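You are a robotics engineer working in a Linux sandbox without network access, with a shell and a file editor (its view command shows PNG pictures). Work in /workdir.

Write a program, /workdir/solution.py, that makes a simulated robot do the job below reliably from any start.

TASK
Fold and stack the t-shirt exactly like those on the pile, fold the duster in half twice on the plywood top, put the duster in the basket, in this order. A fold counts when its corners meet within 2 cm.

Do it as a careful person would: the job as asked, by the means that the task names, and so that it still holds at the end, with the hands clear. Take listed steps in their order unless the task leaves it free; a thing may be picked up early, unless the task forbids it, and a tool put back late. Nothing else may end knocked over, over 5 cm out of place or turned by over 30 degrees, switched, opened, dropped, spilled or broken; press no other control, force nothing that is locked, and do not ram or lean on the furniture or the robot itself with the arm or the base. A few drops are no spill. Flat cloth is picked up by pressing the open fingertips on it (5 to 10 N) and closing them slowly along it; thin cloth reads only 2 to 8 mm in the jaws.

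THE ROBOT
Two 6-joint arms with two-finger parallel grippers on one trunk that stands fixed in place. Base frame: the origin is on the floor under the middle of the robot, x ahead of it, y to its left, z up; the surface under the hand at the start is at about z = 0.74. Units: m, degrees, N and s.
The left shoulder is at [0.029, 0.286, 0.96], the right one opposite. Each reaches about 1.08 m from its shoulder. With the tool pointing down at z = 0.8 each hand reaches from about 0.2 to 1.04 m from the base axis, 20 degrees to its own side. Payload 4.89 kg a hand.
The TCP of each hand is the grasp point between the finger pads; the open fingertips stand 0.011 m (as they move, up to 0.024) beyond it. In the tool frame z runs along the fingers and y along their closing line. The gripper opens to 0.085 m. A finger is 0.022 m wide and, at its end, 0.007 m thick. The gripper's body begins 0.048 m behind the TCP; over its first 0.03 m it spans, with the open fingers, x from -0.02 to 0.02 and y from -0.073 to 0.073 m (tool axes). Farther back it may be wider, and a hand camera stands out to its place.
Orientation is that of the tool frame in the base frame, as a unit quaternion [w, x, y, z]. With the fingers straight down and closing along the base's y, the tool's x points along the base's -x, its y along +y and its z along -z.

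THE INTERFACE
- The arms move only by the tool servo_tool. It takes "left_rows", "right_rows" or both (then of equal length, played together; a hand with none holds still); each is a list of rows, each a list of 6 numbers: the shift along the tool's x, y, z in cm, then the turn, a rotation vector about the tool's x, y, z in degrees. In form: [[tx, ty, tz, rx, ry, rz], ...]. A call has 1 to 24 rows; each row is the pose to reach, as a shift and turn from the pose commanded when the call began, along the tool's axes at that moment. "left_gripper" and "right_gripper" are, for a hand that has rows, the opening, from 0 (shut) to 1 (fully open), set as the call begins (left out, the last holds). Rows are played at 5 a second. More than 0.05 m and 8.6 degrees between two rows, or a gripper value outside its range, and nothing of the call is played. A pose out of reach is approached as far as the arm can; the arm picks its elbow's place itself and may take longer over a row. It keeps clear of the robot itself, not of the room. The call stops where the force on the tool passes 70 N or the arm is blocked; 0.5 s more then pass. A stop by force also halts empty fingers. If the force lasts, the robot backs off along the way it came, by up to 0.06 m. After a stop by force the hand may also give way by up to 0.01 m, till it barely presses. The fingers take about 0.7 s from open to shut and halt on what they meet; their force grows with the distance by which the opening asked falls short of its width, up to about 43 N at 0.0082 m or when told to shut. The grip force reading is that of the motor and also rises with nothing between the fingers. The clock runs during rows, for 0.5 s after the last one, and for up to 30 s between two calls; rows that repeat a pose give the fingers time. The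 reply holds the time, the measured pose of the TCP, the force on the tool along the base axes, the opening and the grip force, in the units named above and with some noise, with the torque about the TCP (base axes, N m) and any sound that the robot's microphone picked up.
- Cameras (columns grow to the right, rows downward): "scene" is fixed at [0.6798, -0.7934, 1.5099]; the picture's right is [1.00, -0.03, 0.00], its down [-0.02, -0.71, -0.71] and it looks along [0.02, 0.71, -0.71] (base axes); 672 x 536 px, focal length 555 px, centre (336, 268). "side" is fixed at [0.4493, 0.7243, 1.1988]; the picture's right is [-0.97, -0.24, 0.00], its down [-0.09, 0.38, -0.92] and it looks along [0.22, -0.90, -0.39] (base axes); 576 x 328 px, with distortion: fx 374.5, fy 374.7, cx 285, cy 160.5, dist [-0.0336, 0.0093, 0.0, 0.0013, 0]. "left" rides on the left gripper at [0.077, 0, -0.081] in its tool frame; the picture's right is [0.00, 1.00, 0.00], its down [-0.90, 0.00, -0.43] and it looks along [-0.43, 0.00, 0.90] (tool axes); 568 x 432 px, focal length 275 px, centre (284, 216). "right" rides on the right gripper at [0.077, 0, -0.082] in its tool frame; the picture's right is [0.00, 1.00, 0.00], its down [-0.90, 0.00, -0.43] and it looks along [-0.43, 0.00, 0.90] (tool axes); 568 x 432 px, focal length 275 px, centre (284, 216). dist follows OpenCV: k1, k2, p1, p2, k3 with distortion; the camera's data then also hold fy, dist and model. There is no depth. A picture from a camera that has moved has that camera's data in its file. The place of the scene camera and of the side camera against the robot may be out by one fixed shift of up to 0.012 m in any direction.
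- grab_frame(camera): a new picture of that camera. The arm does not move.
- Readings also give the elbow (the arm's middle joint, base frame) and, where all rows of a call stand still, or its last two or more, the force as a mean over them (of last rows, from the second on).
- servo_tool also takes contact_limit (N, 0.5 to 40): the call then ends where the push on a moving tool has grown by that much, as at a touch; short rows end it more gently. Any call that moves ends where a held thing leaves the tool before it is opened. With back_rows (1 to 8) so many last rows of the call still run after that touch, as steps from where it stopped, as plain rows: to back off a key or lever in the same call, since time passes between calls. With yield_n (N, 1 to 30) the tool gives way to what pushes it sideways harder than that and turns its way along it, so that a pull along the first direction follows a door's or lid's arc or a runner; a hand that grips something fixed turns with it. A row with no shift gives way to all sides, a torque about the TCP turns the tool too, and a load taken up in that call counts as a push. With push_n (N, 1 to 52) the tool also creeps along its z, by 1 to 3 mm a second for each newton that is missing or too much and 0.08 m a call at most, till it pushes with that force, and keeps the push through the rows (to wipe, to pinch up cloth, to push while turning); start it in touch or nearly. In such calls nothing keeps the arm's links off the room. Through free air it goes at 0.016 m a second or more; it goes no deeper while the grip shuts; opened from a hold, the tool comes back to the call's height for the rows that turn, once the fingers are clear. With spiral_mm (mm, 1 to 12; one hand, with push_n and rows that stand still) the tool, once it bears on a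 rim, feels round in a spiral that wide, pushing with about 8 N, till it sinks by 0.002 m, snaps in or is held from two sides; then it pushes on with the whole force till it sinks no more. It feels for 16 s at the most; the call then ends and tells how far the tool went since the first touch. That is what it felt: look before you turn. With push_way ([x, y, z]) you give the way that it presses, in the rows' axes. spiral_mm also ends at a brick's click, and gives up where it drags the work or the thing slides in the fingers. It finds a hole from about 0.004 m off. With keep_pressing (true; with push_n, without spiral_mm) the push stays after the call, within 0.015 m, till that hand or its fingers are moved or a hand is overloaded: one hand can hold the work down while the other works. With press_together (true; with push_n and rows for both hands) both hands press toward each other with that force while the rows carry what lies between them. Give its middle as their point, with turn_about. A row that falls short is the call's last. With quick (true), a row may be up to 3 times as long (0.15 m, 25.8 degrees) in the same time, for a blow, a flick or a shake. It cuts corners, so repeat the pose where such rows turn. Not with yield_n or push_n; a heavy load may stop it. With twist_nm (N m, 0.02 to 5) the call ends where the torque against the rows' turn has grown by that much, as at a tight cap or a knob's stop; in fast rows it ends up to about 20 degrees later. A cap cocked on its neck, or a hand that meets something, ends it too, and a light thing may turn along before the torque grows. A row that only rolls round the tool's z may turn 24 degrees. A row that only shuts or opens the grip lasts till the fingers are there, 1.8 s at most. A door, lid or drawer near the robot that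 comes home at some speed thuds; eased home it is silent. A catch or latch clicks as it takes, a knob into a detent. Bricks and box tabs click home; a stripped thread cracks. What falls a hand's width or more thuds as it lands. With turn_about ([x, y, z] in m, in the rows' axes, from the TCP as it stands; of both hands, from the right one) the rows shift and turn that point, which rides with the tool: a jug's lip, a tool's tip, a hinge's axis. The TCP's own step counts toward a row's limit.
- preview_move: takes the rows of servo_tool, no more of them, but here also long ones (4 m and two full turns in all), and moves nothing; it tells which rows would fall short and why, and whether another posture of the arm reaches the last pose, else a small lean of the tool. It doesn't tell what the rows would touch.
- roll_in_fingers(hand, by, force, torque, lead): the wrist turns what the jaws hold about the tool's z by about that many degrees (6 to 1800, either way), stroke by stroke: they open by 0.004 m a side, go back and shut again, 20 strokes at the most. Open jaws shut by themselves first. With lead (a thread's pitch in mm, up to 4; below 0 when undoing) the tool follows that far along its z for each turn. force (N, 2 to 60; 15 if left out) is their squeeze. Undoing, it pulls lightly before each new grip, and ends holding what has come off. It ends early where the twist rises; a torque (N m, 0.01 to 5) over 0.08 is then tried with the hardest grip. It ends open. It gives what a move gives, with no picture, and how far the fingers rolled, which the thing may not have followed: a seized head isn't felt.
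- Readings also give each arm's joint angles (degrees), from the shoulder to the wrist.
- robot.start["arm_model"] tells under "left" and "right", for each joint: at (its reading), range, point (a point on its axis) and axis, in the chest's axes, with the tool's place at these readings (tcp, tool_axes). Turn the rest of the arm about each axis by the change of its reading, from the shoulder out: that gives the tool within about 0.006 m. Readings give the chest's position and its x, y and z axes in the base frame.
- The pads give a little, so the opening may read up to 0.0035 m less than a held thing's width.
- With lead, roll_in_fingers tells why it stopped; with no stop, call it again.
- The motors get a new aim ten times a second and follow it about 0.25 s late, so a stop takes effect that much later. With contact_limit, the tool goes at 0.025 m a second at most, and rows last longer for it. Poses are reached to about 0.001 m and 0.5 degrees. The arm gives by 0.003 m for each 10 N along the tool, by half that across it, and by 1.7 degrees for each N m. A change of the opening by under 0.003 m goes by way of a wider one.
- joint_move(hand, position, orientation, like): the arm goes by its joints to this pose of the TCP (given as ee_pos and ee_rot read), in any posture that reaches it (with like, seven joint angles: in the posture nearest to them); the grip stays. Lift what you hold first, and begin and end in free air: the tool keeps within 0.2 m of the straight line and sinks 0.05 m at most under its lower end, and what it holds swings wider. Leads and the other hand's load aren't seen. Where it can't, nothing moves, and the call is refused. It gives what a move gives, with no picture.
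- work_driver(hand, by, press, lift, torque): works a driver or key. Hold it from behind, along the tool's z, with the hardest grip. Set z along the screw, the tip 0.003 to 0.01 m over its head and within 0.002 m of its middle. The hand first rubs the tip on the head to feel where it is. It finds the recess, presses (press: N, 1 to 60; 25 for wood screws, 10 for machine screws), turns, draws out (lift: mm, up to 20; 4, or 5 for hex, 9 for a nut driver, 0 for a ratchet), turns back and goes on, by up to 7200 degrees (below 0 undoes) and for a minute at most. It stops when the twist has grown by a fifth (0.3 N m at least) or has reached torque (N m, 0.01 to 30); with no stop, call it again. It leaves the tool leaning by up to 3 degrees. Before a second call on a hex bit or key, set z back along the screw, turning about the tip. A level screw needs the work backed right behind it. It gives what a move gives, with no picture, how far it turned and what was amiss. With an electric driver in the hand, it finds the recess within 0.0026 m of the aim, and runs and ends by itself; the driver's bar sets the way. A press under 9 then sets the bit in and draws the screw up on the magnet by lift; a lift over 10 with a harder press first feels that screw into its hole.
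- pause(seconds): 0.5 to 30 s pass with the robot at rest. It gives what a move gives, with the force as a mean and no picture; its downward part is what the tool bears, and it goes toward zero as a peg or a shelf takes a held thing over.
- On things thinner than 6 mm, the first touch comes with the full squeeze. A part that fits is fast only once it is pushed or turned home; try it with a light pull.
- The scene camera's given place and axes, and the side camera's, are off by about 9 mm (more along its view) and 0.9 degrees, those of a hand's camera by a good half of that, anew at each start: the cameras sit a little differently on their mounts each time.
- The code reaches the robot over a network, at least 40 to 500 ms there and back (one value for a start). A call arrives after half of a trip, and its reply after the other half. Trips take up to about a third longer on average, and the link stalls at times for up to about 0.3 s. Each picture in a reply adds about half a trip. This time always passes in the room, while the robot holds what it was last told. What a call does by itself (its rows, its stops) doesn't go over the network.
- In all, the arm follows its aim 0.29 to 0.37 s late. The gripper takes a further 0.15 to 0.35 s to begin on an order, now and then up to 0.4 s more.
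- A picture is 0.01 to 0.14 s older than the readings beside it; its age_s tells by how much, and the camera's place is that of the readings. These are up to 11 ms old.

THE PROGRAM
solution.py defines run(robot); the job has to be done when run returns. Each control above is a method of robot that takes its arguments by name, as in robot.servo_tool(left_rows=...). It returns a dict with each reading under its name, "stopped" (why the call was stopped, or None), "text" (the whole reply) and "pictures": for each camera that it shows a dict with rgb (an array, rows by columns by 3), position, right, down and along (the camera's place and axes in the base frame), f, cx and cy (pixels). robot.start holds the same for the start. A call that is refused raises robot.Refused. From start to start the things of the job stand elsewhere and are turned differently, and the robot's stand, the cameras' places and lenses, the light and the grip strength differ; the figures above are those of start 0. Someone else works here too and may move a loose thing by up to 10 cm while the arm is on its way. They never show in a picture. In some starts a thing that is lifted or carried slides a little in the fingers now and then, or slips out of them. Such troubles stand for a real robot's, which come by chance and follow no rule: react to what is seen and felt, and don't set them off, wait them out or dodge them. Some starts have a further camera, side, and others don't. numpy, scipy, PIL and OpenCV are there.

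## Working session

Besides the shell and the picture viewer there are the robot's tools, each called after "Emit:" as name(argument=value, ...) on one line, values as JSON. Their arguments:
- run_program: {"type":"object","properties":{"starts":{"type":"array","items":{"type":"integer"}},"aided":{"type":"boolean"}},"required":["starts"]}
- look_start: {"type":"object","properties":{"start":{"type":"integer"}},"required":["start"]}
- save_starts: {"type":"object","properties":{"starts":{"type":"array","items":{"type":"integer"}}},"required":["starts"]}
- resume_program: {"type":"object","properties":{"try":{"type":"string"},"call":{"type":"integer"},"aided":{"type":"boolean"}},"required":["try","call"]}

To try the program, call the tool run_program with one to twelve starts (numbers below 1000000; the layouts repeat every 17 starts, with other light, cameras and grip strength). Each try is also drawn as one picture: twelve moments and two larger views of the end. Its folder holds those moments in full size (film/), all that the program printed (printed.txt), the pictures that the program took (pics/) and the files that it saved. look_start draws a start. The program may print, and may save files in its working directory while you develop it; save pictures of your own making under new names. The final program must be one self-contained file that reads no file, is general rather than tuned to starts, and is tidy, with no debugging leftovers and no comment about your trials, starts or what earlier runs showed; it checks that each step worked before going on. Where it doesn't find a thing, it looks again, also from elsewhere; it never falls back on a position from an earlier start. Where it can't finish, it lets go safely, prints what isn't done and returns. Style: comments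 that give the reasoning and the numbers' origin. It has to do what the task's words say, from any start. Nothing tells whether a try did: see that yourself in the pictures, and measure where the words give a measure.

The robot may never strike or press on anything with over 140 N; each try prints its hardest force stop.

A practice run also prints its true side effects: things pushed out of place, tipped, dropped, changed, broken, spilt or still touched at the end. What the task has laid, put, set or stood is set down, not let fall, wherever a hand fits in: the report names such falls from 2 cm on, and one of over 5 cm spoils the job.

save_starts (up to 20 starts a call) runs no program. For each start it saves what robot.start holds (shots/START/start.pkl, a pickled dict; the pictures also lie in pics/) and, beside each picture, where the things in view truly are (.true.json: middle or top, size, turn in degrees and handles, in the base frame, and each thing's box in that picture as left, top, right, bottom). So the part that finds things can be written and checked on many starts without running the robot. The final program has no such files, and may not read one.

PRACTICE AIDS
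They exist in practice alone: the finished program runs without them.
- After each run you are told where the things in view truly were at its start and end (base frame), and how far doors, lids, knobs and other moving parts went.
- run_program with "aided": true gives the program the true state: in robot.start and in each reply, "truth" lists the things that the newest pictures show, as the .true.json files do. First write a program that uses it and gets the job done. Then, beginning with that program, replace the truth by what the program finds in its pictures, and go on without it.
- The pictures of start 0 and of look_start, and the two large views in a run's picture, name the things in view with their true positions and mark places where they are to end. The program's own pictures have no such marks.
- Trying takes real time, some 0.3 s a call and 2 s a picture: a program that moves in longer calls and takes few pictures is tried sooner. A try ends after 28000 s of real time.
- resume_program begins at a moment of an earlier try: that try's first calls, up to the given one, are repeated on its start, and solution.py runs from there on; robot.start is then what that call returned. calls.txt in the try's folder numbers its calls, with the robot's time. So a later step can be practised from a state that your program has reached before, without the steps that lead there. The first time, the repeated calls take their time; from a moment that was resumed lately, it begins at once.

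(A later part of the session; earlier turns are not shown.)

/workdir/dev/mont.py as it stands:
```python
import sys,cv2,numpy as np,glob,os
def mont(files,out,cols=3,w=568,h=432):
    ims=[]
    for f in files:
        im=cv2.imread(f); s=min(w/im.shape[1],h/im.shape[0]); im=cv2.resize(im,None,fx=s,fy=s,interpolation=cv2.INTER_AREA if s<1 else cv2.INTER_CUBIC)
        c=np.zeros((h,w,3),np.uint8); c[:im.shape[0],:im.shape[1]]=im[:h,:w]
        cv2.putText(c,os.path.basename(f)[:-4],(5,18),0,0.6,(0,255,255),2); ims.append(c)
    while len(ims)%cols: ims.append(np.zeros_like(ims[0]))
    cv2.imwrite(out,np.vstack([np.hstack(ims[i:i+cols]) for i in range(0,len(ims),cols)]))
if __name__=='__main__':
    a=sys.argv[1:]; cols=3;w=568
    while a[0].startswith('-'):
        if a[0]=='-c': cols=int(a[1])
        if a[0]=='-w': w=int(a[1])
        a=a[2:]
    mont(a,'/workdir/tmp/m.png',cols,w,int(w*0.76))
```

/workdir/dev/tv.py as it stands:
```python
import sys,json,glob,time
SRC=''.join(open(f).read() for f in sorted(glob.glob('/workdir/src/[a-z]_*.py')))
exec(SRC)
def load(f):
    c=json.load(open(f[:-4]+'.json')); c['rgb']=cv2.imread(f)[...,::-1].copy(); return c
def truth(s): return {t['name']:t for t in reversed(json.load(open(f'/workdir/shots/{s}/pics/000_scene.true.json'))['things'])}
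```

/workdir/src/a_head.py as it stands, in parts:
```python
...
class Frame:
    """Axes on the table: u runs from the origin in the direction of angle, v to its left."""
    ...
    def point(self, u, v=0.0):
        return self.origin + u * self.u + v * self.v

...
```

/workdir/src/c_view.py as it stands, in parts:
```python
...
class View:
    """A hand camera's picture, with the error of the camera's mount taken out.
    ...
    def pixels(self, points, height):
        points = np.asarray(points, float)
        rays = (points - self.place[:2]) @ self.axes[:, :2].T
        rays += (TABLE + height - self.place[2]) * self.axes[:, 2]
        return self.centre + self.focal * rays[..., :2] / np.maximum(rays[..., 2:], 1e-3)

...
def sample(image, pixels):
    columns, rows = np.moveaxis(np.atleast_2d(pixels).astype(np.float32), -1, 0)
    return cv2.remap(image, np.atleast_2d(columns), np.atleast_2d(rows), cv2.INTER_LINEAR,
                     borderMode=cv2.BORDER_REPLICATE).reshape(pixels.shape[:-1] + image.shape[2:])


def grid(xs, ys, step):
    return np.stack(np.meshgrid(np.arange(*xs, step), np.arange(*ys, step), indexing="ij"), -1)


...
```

View /workdir/tmp/m.png

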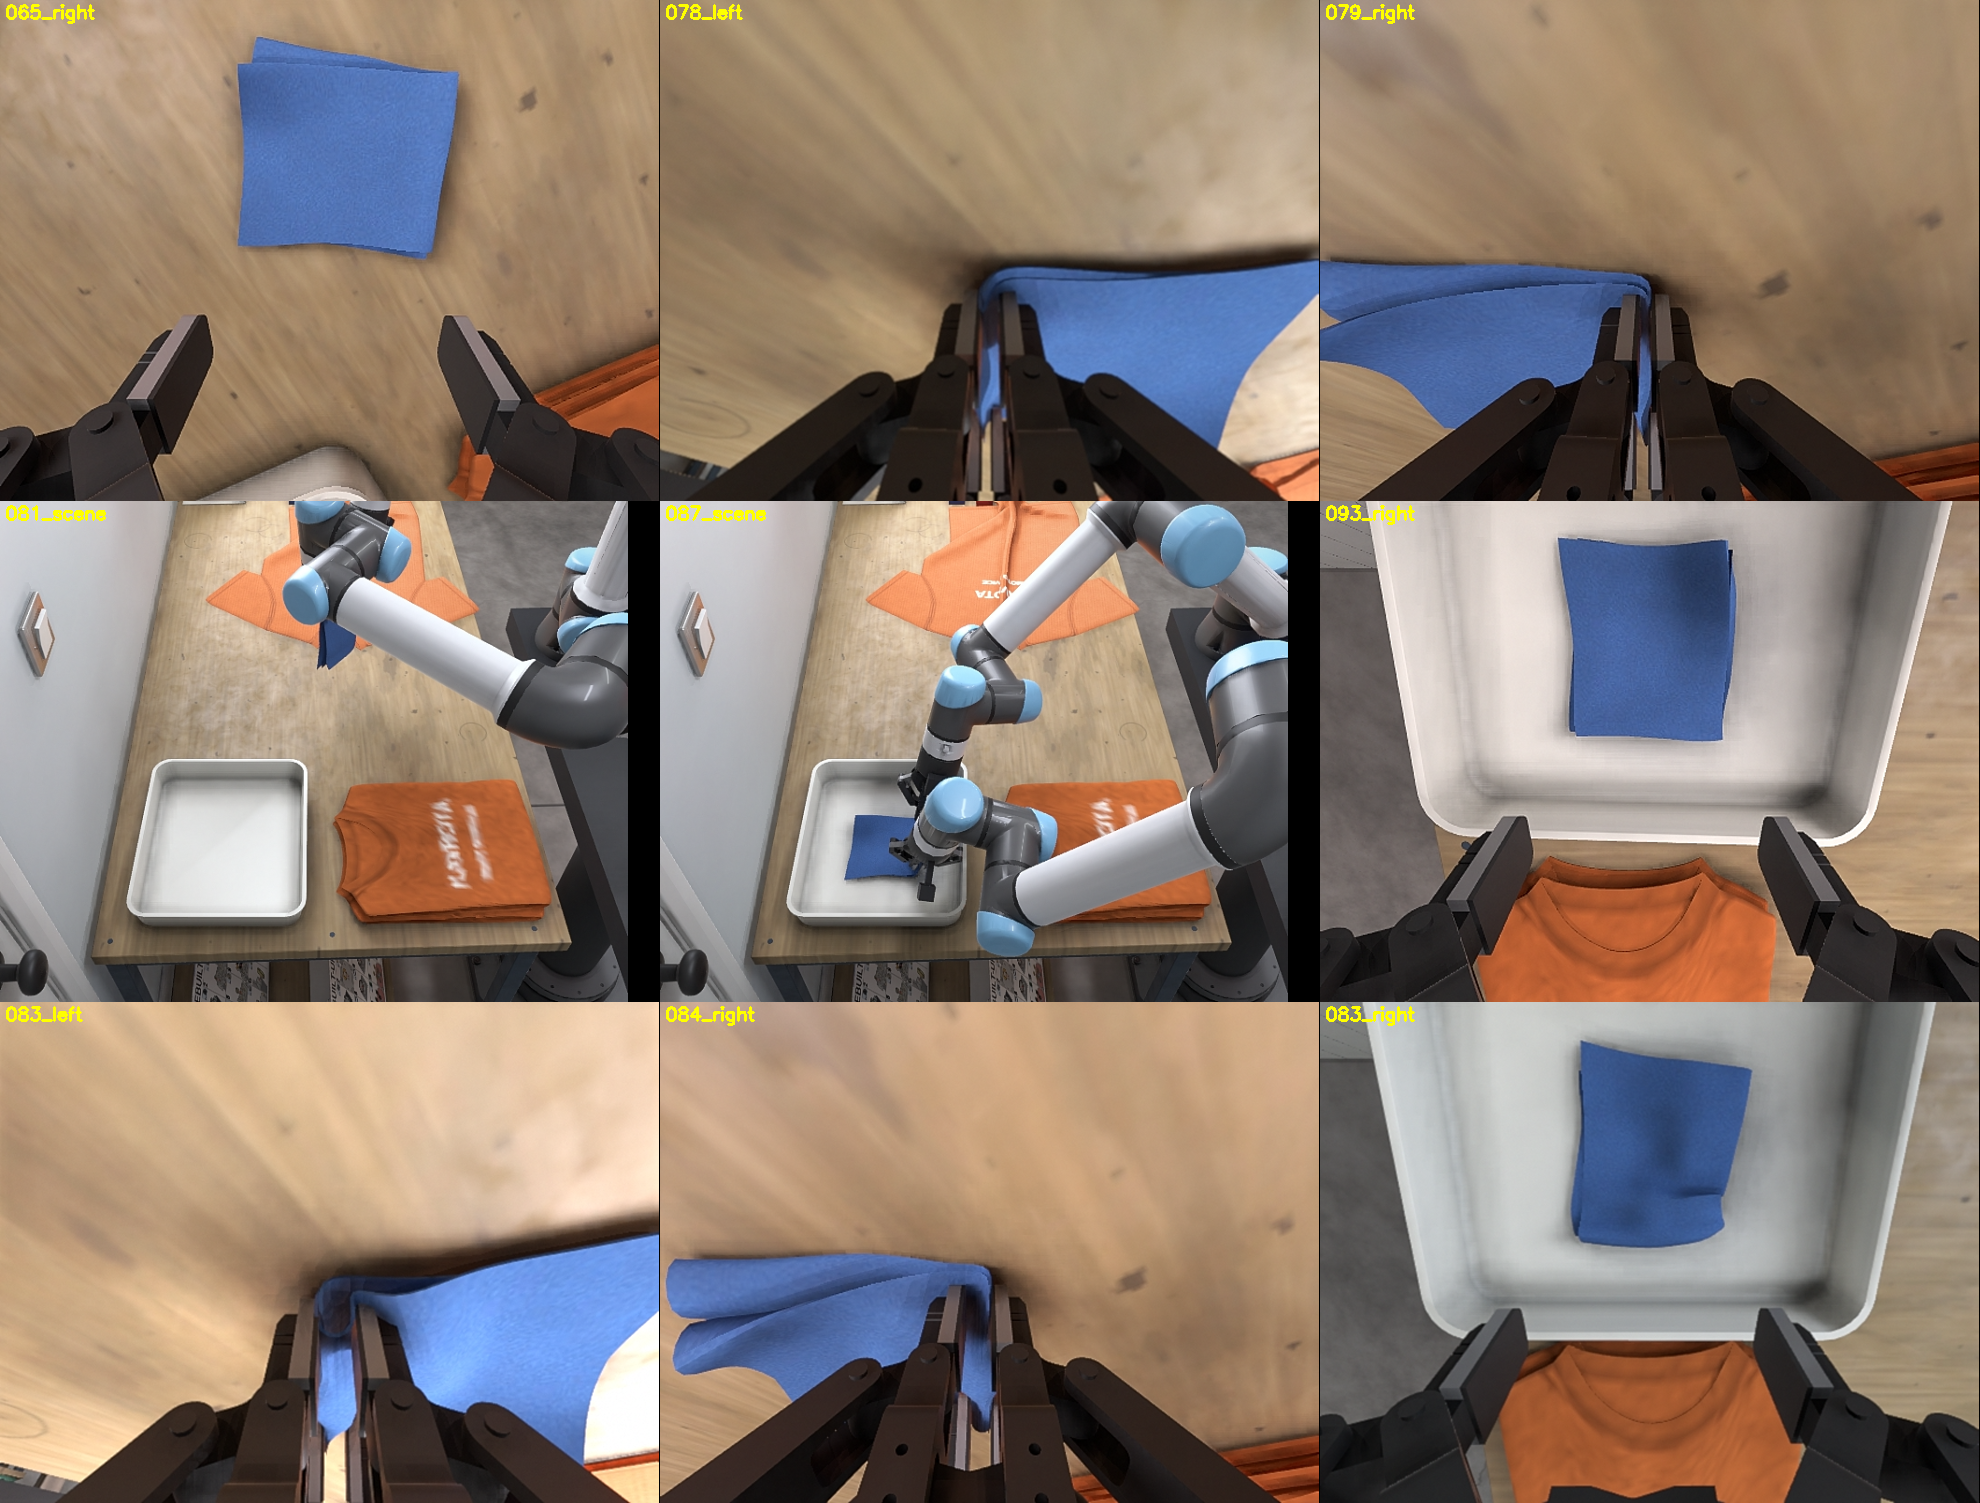

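```bash
cd /workdir && grep -v -e picture -e truth runs/012_start6/log.txt | sed -n '20,85p' | cut -c1-190; grep -v -e picture -e truth runs/012_start1/log.txt | sed -n '64,78p' | cut -c1-190
```

```text
#23 [477s t=60.8] go | l [0.826, 0.191, 0.963] F[0.3, 0.5, -0.4] o0.085 | r [0.813, -0.051, 0.962] F[0.4, -0.2, -0.1] o0.0851
#24 [479s t=63.1] pinch/go | l [0.826, 0.19, 0.778] F[0.1, 0.7, -0.3] o0.0449 | r [0.813, -0.05, 0.776] F[-0.7, 0.1, 0.0] o0.0448
#25 [484s t=64.7] pinch push | l [0.826, 0.191, 0.767] F[0.3, -0.6, 8.5] o0.0458 | r [0.813, -0.051, 0.767] F[-0.4, -1.3, 8.3] o0.0457
#26 [491s t=66.9] pinch push | l [0.826, 0.191, 0.769] F[1.0, 0.3, 6.7] o0.0226 | r [0.813, -0.051, 0.77] F[-0.3, 0.9, 6.9] o0.02
#27 [515s t=72.9] pinch shut | l [0.826, 0.191, 0.77] F[0.9, 0.4, 7.2] o0.0032 | r [0.814, -0.051, 0.77] F[-1.1, 0.2, 6.2] o0.0028
   pinch {'left': 0.0032, 'right': 0.0028}
#28 [525s t=75.2] go | l [0.796, 0.194, 0.992] F[-0.5, -1.6, 0.1] o0.0024 | r [0.782, -0.051, 0.992] F[0.4, 0.9, -0.6] o0.0028
#31 [542s t=79.2] go | l [0.564, -0.112, 0.922] F[1.7, -1.9, -0.7] o0.0024 | r [0.777, -0.235, 0.922] F[-1.8, 2.1, 0.2] o0.0028
#34 [559s t=82.9] go | l [0.454, -0.299, 0.774] F[3.0, -1.4, 0.4] o0.0024 | r [0.667, -0.422, 0.775] F[-3.0, 1.5, 0.3] o0.0028
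#35 [564s t=84.7] let_go/go | l [0.454, -0.298, 0.774] F[0.3, 0.3, 0.4] o0.0256 | r [0.668, -0.422, 0.775] F[-0.3, -0.1, 0.1] o0.025
#36 [569s t=86.5] let_go/go | l [0.455, -0.297, 0.893] F[0.7, -0.2, -0.4] o0.0256 | r [0.668, -0.424, 0.894] F[-0.2, -0.9, 0.5] o0.025
#37 [572s t=90.8] shot/go | l [0.42, 0.33, 1.092] F[0.6, 0.4, 0.9] o0.0853 | r [0.626, -0.25, 0.946] F[0.7, -1.3, 0.6] o0.0852
   quad [ 0.581 -0.32 ] -34.0 [[-144, -72], [-143, 54], [144, -53], [143, 71]] v [-0.06   0.065]
#39 [577s t=95.5] go | l [0.614, -0.269, 0.912] F[-0.2, -0.2, -0.1] o0.0853 | r [0.55, -0.368, 0.912] F[-0.3, 0.3, 0.0] o0.0852
#40 [579s t=97.6] pinch/go | l [0.609, -0.278, 0.773] F[-0.2, 0.1, 0.0] o0.0451 | r [0.556, -0.358, 0.777] F[-0.6, 0.7, 0.0] o0.045
#41 [583s t=99.2] pinch push | l [0.61, -0.28, 0.765] F[-0.2, 2.5, 8.2] o0.0458 | r [0.557, -0.356, 0.764] F[-0.4, 0.0, 7.2] o0.0457
#42 [592s t=101.6] pinch push | l [0.609, -0.28, 0.768] F[-1.1, -0.9, 6.8] o0.019 | r [0.556, -0.356, 0.767] F[-1.0, 0.3, 7.7] o0.0202
#43 [599s t=103.3] pinch shut | l [0.609, -0.28, 0.768] F[-1.3, 1.1, 6.7] o0.0064 | r [0.557, -0.356, 0.767] F[-0.7, -0.5, 12.2] o0.0067
   pinch {'left': 0.0064, 'right': 0.0067}
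#44 [610s t=105.8] go | l [0.686, -0.33, 0.905] F[-1.5, -2.1, 0.2] o0.0062 | r [0.633, -0.413, 0.91] F[1.0, 1.5, -0.4] o0.0042
#47 [635s t=109.2] go | l [0.533, -0.226, 0.775] F[-2.0, -3.0, 1.6] o0.0062 | r [0.478, -0.307, 0.778] F[2.1, 2.2, 0.6] o0.0043
#48 [642s t=111.2] let_go/go | l [0.534, -0.226, 0.776] F[0.1, -0.8, -0.9] o0.0306 | r [0.478, -0.308, 0.777] F[0.3, -0.6, 0.3] o0.0303
#49 [646s t=113.0] let_go/go | l [0.534, -0.226, 0.895] F[0.1, -0.3, 0.2] o0.0306 | r [0.479, -0.309, 0.896] F[-0.1, 0.0, -0.2] o0.0303
#50 [651s t=117.7] shot/go | l [0.42, 0.332, 1.092] F[-0.6, 0.5, -0.6] o0.0851 | r [0.596, -0.253, 0.886] F[0.0, 0.0, -0.4] o0.0853
   quad [ 0.554 -0.301] -37.2 [[-66, -64], [-70, 63], [66, -67], [70, 69]] v [-0.067  0.061]
#52 [654s t=120.3] shot/go | l [0.42, 0.331, 1.092] F[-0.1, 0.1, 0.2] o0.0851 | r [0.556, -0.39, 0.839] F[-0.1, 0.1, 0.4] o0.0853
#54 [659s t=124.4] shot/go | l [0.42, 0.332, 1.092] F[0.0, 0.7, 0.4] o0.0851 | r [0.595, -0.405, 0.84] F[0.4, 0.4, -0.2] o0.0853
#56 [664s t=129.4] go | l [0.529, -0.212, 0.911] F[-0.4, 0.0, 0.2] o0.0851 | r [0.459, -0.307, 0.915] F[0.3, 0.4, 0.6] o0.0853
#57 [669s t=131.8] go | l [0.529, -0.223, 0.768] F[-0.4, -0.9, 4.0] o0.04 | r [0.467, -0.301, 0.769] F[0.1, 0.1, 0.3] o0.0405
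#58 [675s t=133.5] go | l [0.53, -0.224, 0.77] F[2.2, -1.8, 6.4] o0.0182 | r [0.467, -0.301, 0.77] F[0.6, 0.2, 0.8] o0.0195
#59 [683s t=135.5] go | l [0.529, -0.223, 0.769] F[0.0, -0.1, 8.0] o0.0062 | r [0.467, -0.301, 0.77] F[1.0, -0.2, 1.2] o0.0041
#64 [702s t=139.4] go | l [0.62, -0.289, 1.011] F[-0.4, -0.8, -0.1] o0.0059 | r [0.559, -0.372, 1.013] F[1.9, 1.1, 0.0] o0.0041
#67 [730s t=144.5] go | l [0.898, 0.116, 0.933] F[0.5, -0.5, 0.5] o0.0056 | r [0.893, 0.015, 0.936] F[0.2, 0.5, -0.4] o0.0041
#70 [752s t=147.7] go | l [0.753, 0.125, 0.781] F[-0.1, -2.0, 0.9] o0.0056 | r [0.746, 0.023, 0.784] F[1.3, 1.7, -0.4] o0.0041
#73 [768s t=150.2] let_go/go | l [0.753, 0.125, 0.781] F[-1.5, 0.4, -0.6] o0.03 | r [0.746, 0.022, 0.784] F[-0.3, -0.1, 1.0] o0.0299
#74 [773s t=152.2] let_go/go | l [0.753, 0.124, 0.931] F[0.2, 0.6, 0.2] o0.03 | r [0.746, 0.023, 0.933] F[0.7, 0.6, -0.3] o0.0299
#75 [776s t=156.1] shot/go | l [0.422, 0.33, 1.092] F[0.2, 0.1, -0.5] o0.085 | r [0.737, 0.073, 0.917] F[0.1, 0.1, 0.4] o0.0851
   quad [0.812 0.074] -1.7 [[-72, -66], [-70, 59], [72, -56], [70, 63]] v [-0.068  0.057]
```

```bash
cd /workdir; python3 - <<'E'
exec(open('dev/tv.py').read())
np.set_printoptions(precision=2,suppress=True,linewidth=200)
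for s in (0,1,2,3,4,5,6,7,8,9,15,16):
    fs=sorted(glob.glob(f'runs/004_start{s}/pics/*_right.png'))
    v=View(load(fs[1])); T=truth(s); k=T['wash basket']['top']
    def col(x,y,z=0,r=0.03,vv=v):
        px=vv.pixels(grid((x-r,x+r),(y-r,y+r),0.004),z); return np.median(sample(vv.rgb,px).reshape(-1,3),0)
    K=Frame(k[:2],T['wash basket']['yaw']+90)
    C=[col(0.6,-0.45),col(0.5,-0.98),col(0.64,-0.07,0,0.01),col(0.44,0.05,0.04),col(*K.point(-0.14,-0.03),0.055,0.003),col(0.8,0.08)]
    print(s,[c.astype(int).tolist() for c in C],np.array([(c[0]-c[1])/(c[0]+c[1]+8) for c in C]),np.array([(c[2]-c[0])/(c[0]+c[2]+8) for c in C]))
E
python3 dev/mont.py -c 4 -w 480 $(for s in 0 1 2 3 4 5 6 7 8 9 15 16; do echo runs/004_start$s/pics/002_right.png; done)
```

```text
0 [[213, 121, 78], [193, 164, 128], [146, 119, 90], [172, 96, 59], [178, 171, 165], [60, 88, 142]] [ 0.27  0.08  0.1   0.28  0.02 -0.17] [-0.45 -0.19 -0.23 -0.47 -0.04  0.39]
1 [[235, 135, 88], [211, 172, 140], [161, 129, 97], [201, 103, 55], [164, 153, 149], [72, 98, 152]] [ 0.26  0.1   0.11  0.31  0.03 -0.15] [-0.44 -0.2  -0.24 -0.55 -0.05  0.35]
2 [[208, 119, 78], [174, 148, 119], [145, 118, 88], [172, 104, 79], [135, 123, 113], [62, 90, 143]] [ 0.26  0.08  0.1   0.24  0.05 -0.17] [-0.44 -0.18 -0.24 -0.36 -0.09  0.38]
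3 [[251, 152, 96], [225, 197, 152], [174, 150, 112], [211, 116, 62], [148, 151, 148], [74, 110, 170]] [ 0.24  0.06  0.07  0.28 -0.01 -0.19] [-0.44 -0.19 -0.21 -0.53  0.    0.38]
4 [[234, 141, 92], [211, 180, 143], [169, 143, 109], [189, 104, 65], [152, 156, 167], [72, 105, 164]] [ 0.24  0.08  0.08  0.28 -0.01 -0.18] [-0.42 -0.19 -0.21 -0.47  0.05  0.37]
5 [[219, 136, 94], [190, 173, 147], [154, 136, 107], [184, 104, 60], [174, 179, 183], [65, 100, 163]] [ 0.23  0.05  0.06  0.27 -0.02 -0.2 ] [-0.39 -0.12 -0.17 -0.49  0.03  0.41]
6 [[243, 138, 90], [212, 179, 143], [162, 133, 101], [195, 104, 57], [198, 190, 186], [70, 99, 158]] [ 0.27  0.08  0.09  0.3   0.02 -0.16] [-0.45 -0.19 -0.22 -0.53 -0.03  0.37]
7 [[254, 166, 112], [253, 215, 175], [203, 167, 128], [242, 131, 79], [216, 210, 205], [87, 122, 188]] [ 0.2   0.08  0.1   0.29  0.01 -0.16] [-0.38 -0.18 -0.22 -0.49 -0.03  0.35]
8 [[243, 143, 92], [224, 194, 156], [161, 134, 99], [195, 106, 58], [226, 219, 211], [67, 97, 153]] [ 0.25  0.07  0.09  0.29  0.02 -0.17] [-0.44 -0.18 -0.23 -0.52 -0.03  0.38]
9 [[232, 146, 101], [216, 194, 164], [158, 137, 106], [188, 119, 92], [176, 177, 176], [65, 98, 160]] [ 0.22  0.05  0.07  0.22 -0.   -0.19] [-0.38 -0.13 -0.19 -0.33 -0.    0.41]
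15 [[243, 153, 106], [223, 203, 171], [157, 137, 106], [204, 117, 67], [174, 178, 180], [71, 108, 172]] [ 0.22  0.05  0.06  0.26 -0.01 -0.19] [-0.38 -0.13 -0.19 -0.49  0.02  0.4 ]
16 [[235, 143, 95], [223, 196, 162], [139, 116, 89], [183, 100, 54], [163, 163, 166], [65, 97, 156]] [ 0.24  0.06  0.09  0.29 -0.   -0.19] [-0.41 -0.16 -0.21 -0.52  0.01  0.4 ]
```

View /workdir/tmp/m.png

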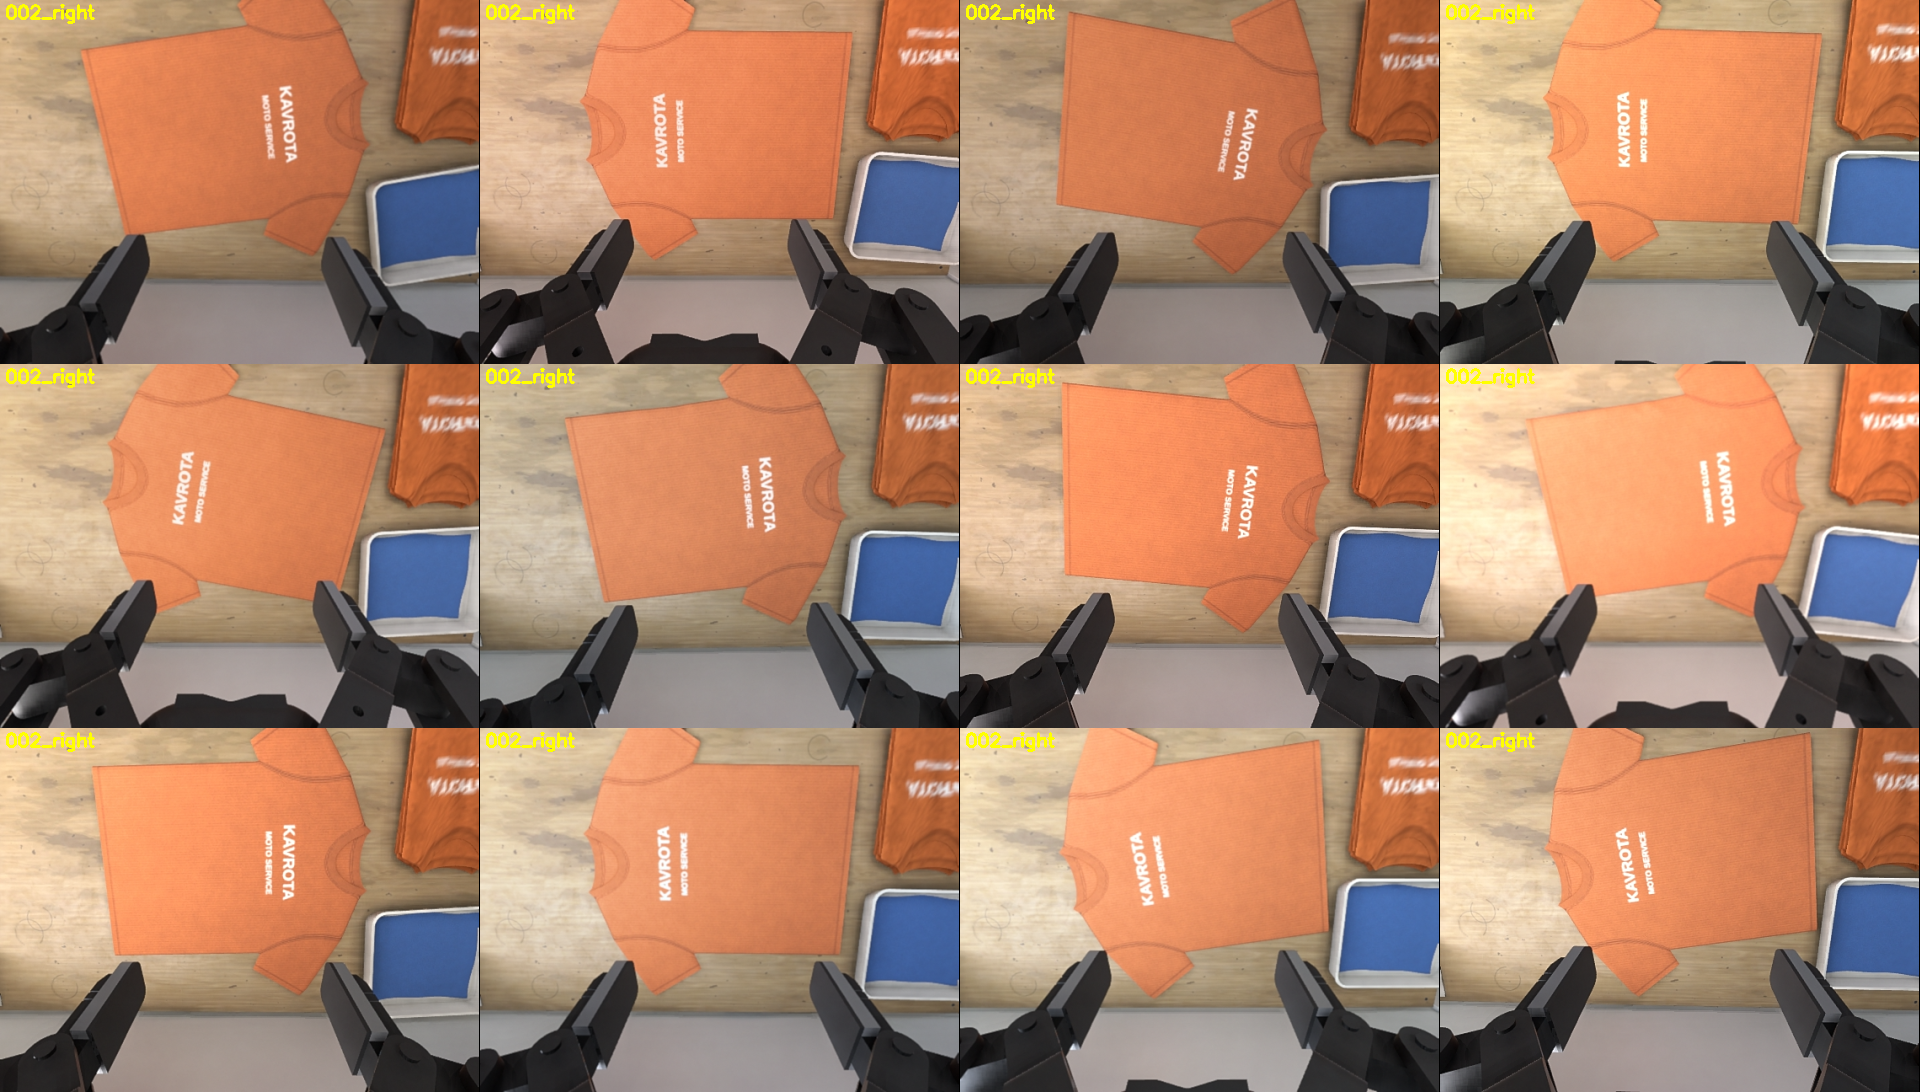

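```bash
cd /workdir && python3 - <<'E'
exec(open('dev/tv.py').read())
rows=[]
for s,i in ((7,1),(7,2),(7,3),(9,1)):
    v=View(load(sorted(glob.glob(f'runs/004_start{s}/pics/*_right.png'))[i]))
    r,g,b=np.moveaxis(cv2.GaussianBlur(v.rgb,(0,0),0.7),-1,0)
    r2=np.where(r>248,np.maximum(r,0.77*g*(g/np.maximum(b,1))**1.85),r)
    f=[(r-g)/(r+g+8)/0.32,(r-b)/(r+b+8)/0.6,(g-b)/(g+b+8)/0.3,(r2-g)/(r2+g+8)/0.32]
    rows.append(np.hstack([v.rgb[...,::-1].astype('u1')]+[cv2.applyColorMap(np.clip(255*x,0,255).astype('u1'),cv2.COLORMAP_JET) for x in f]))
    if i==1 and s==7: print([v.rgb[y,x].tolist() for x,y in((60,100),(80,100),(110,100),(130,100),(200,150),(300,150),(60,200),(110,200),(140,200))])
cv2.imwrite('tmp/o.png',cv2.resize(np.vstack(rows),None,fx=0.7,fy=0.7,interpolation=cv2.INTER_AREA))
E
```

```text
[[252.0, 216.0, 173.0], [250.0, 211.0, 173.0], [252.0, 189.0, 137.0], [255.0, 188.0, 135.0], [254.0, 173.0, 120.0], [255.0, 164.0, 112.0], [255.0, 242.0, 207.0], [253.0, 226.0, 187.0], [253.0, 170.0, 119.0]]
```

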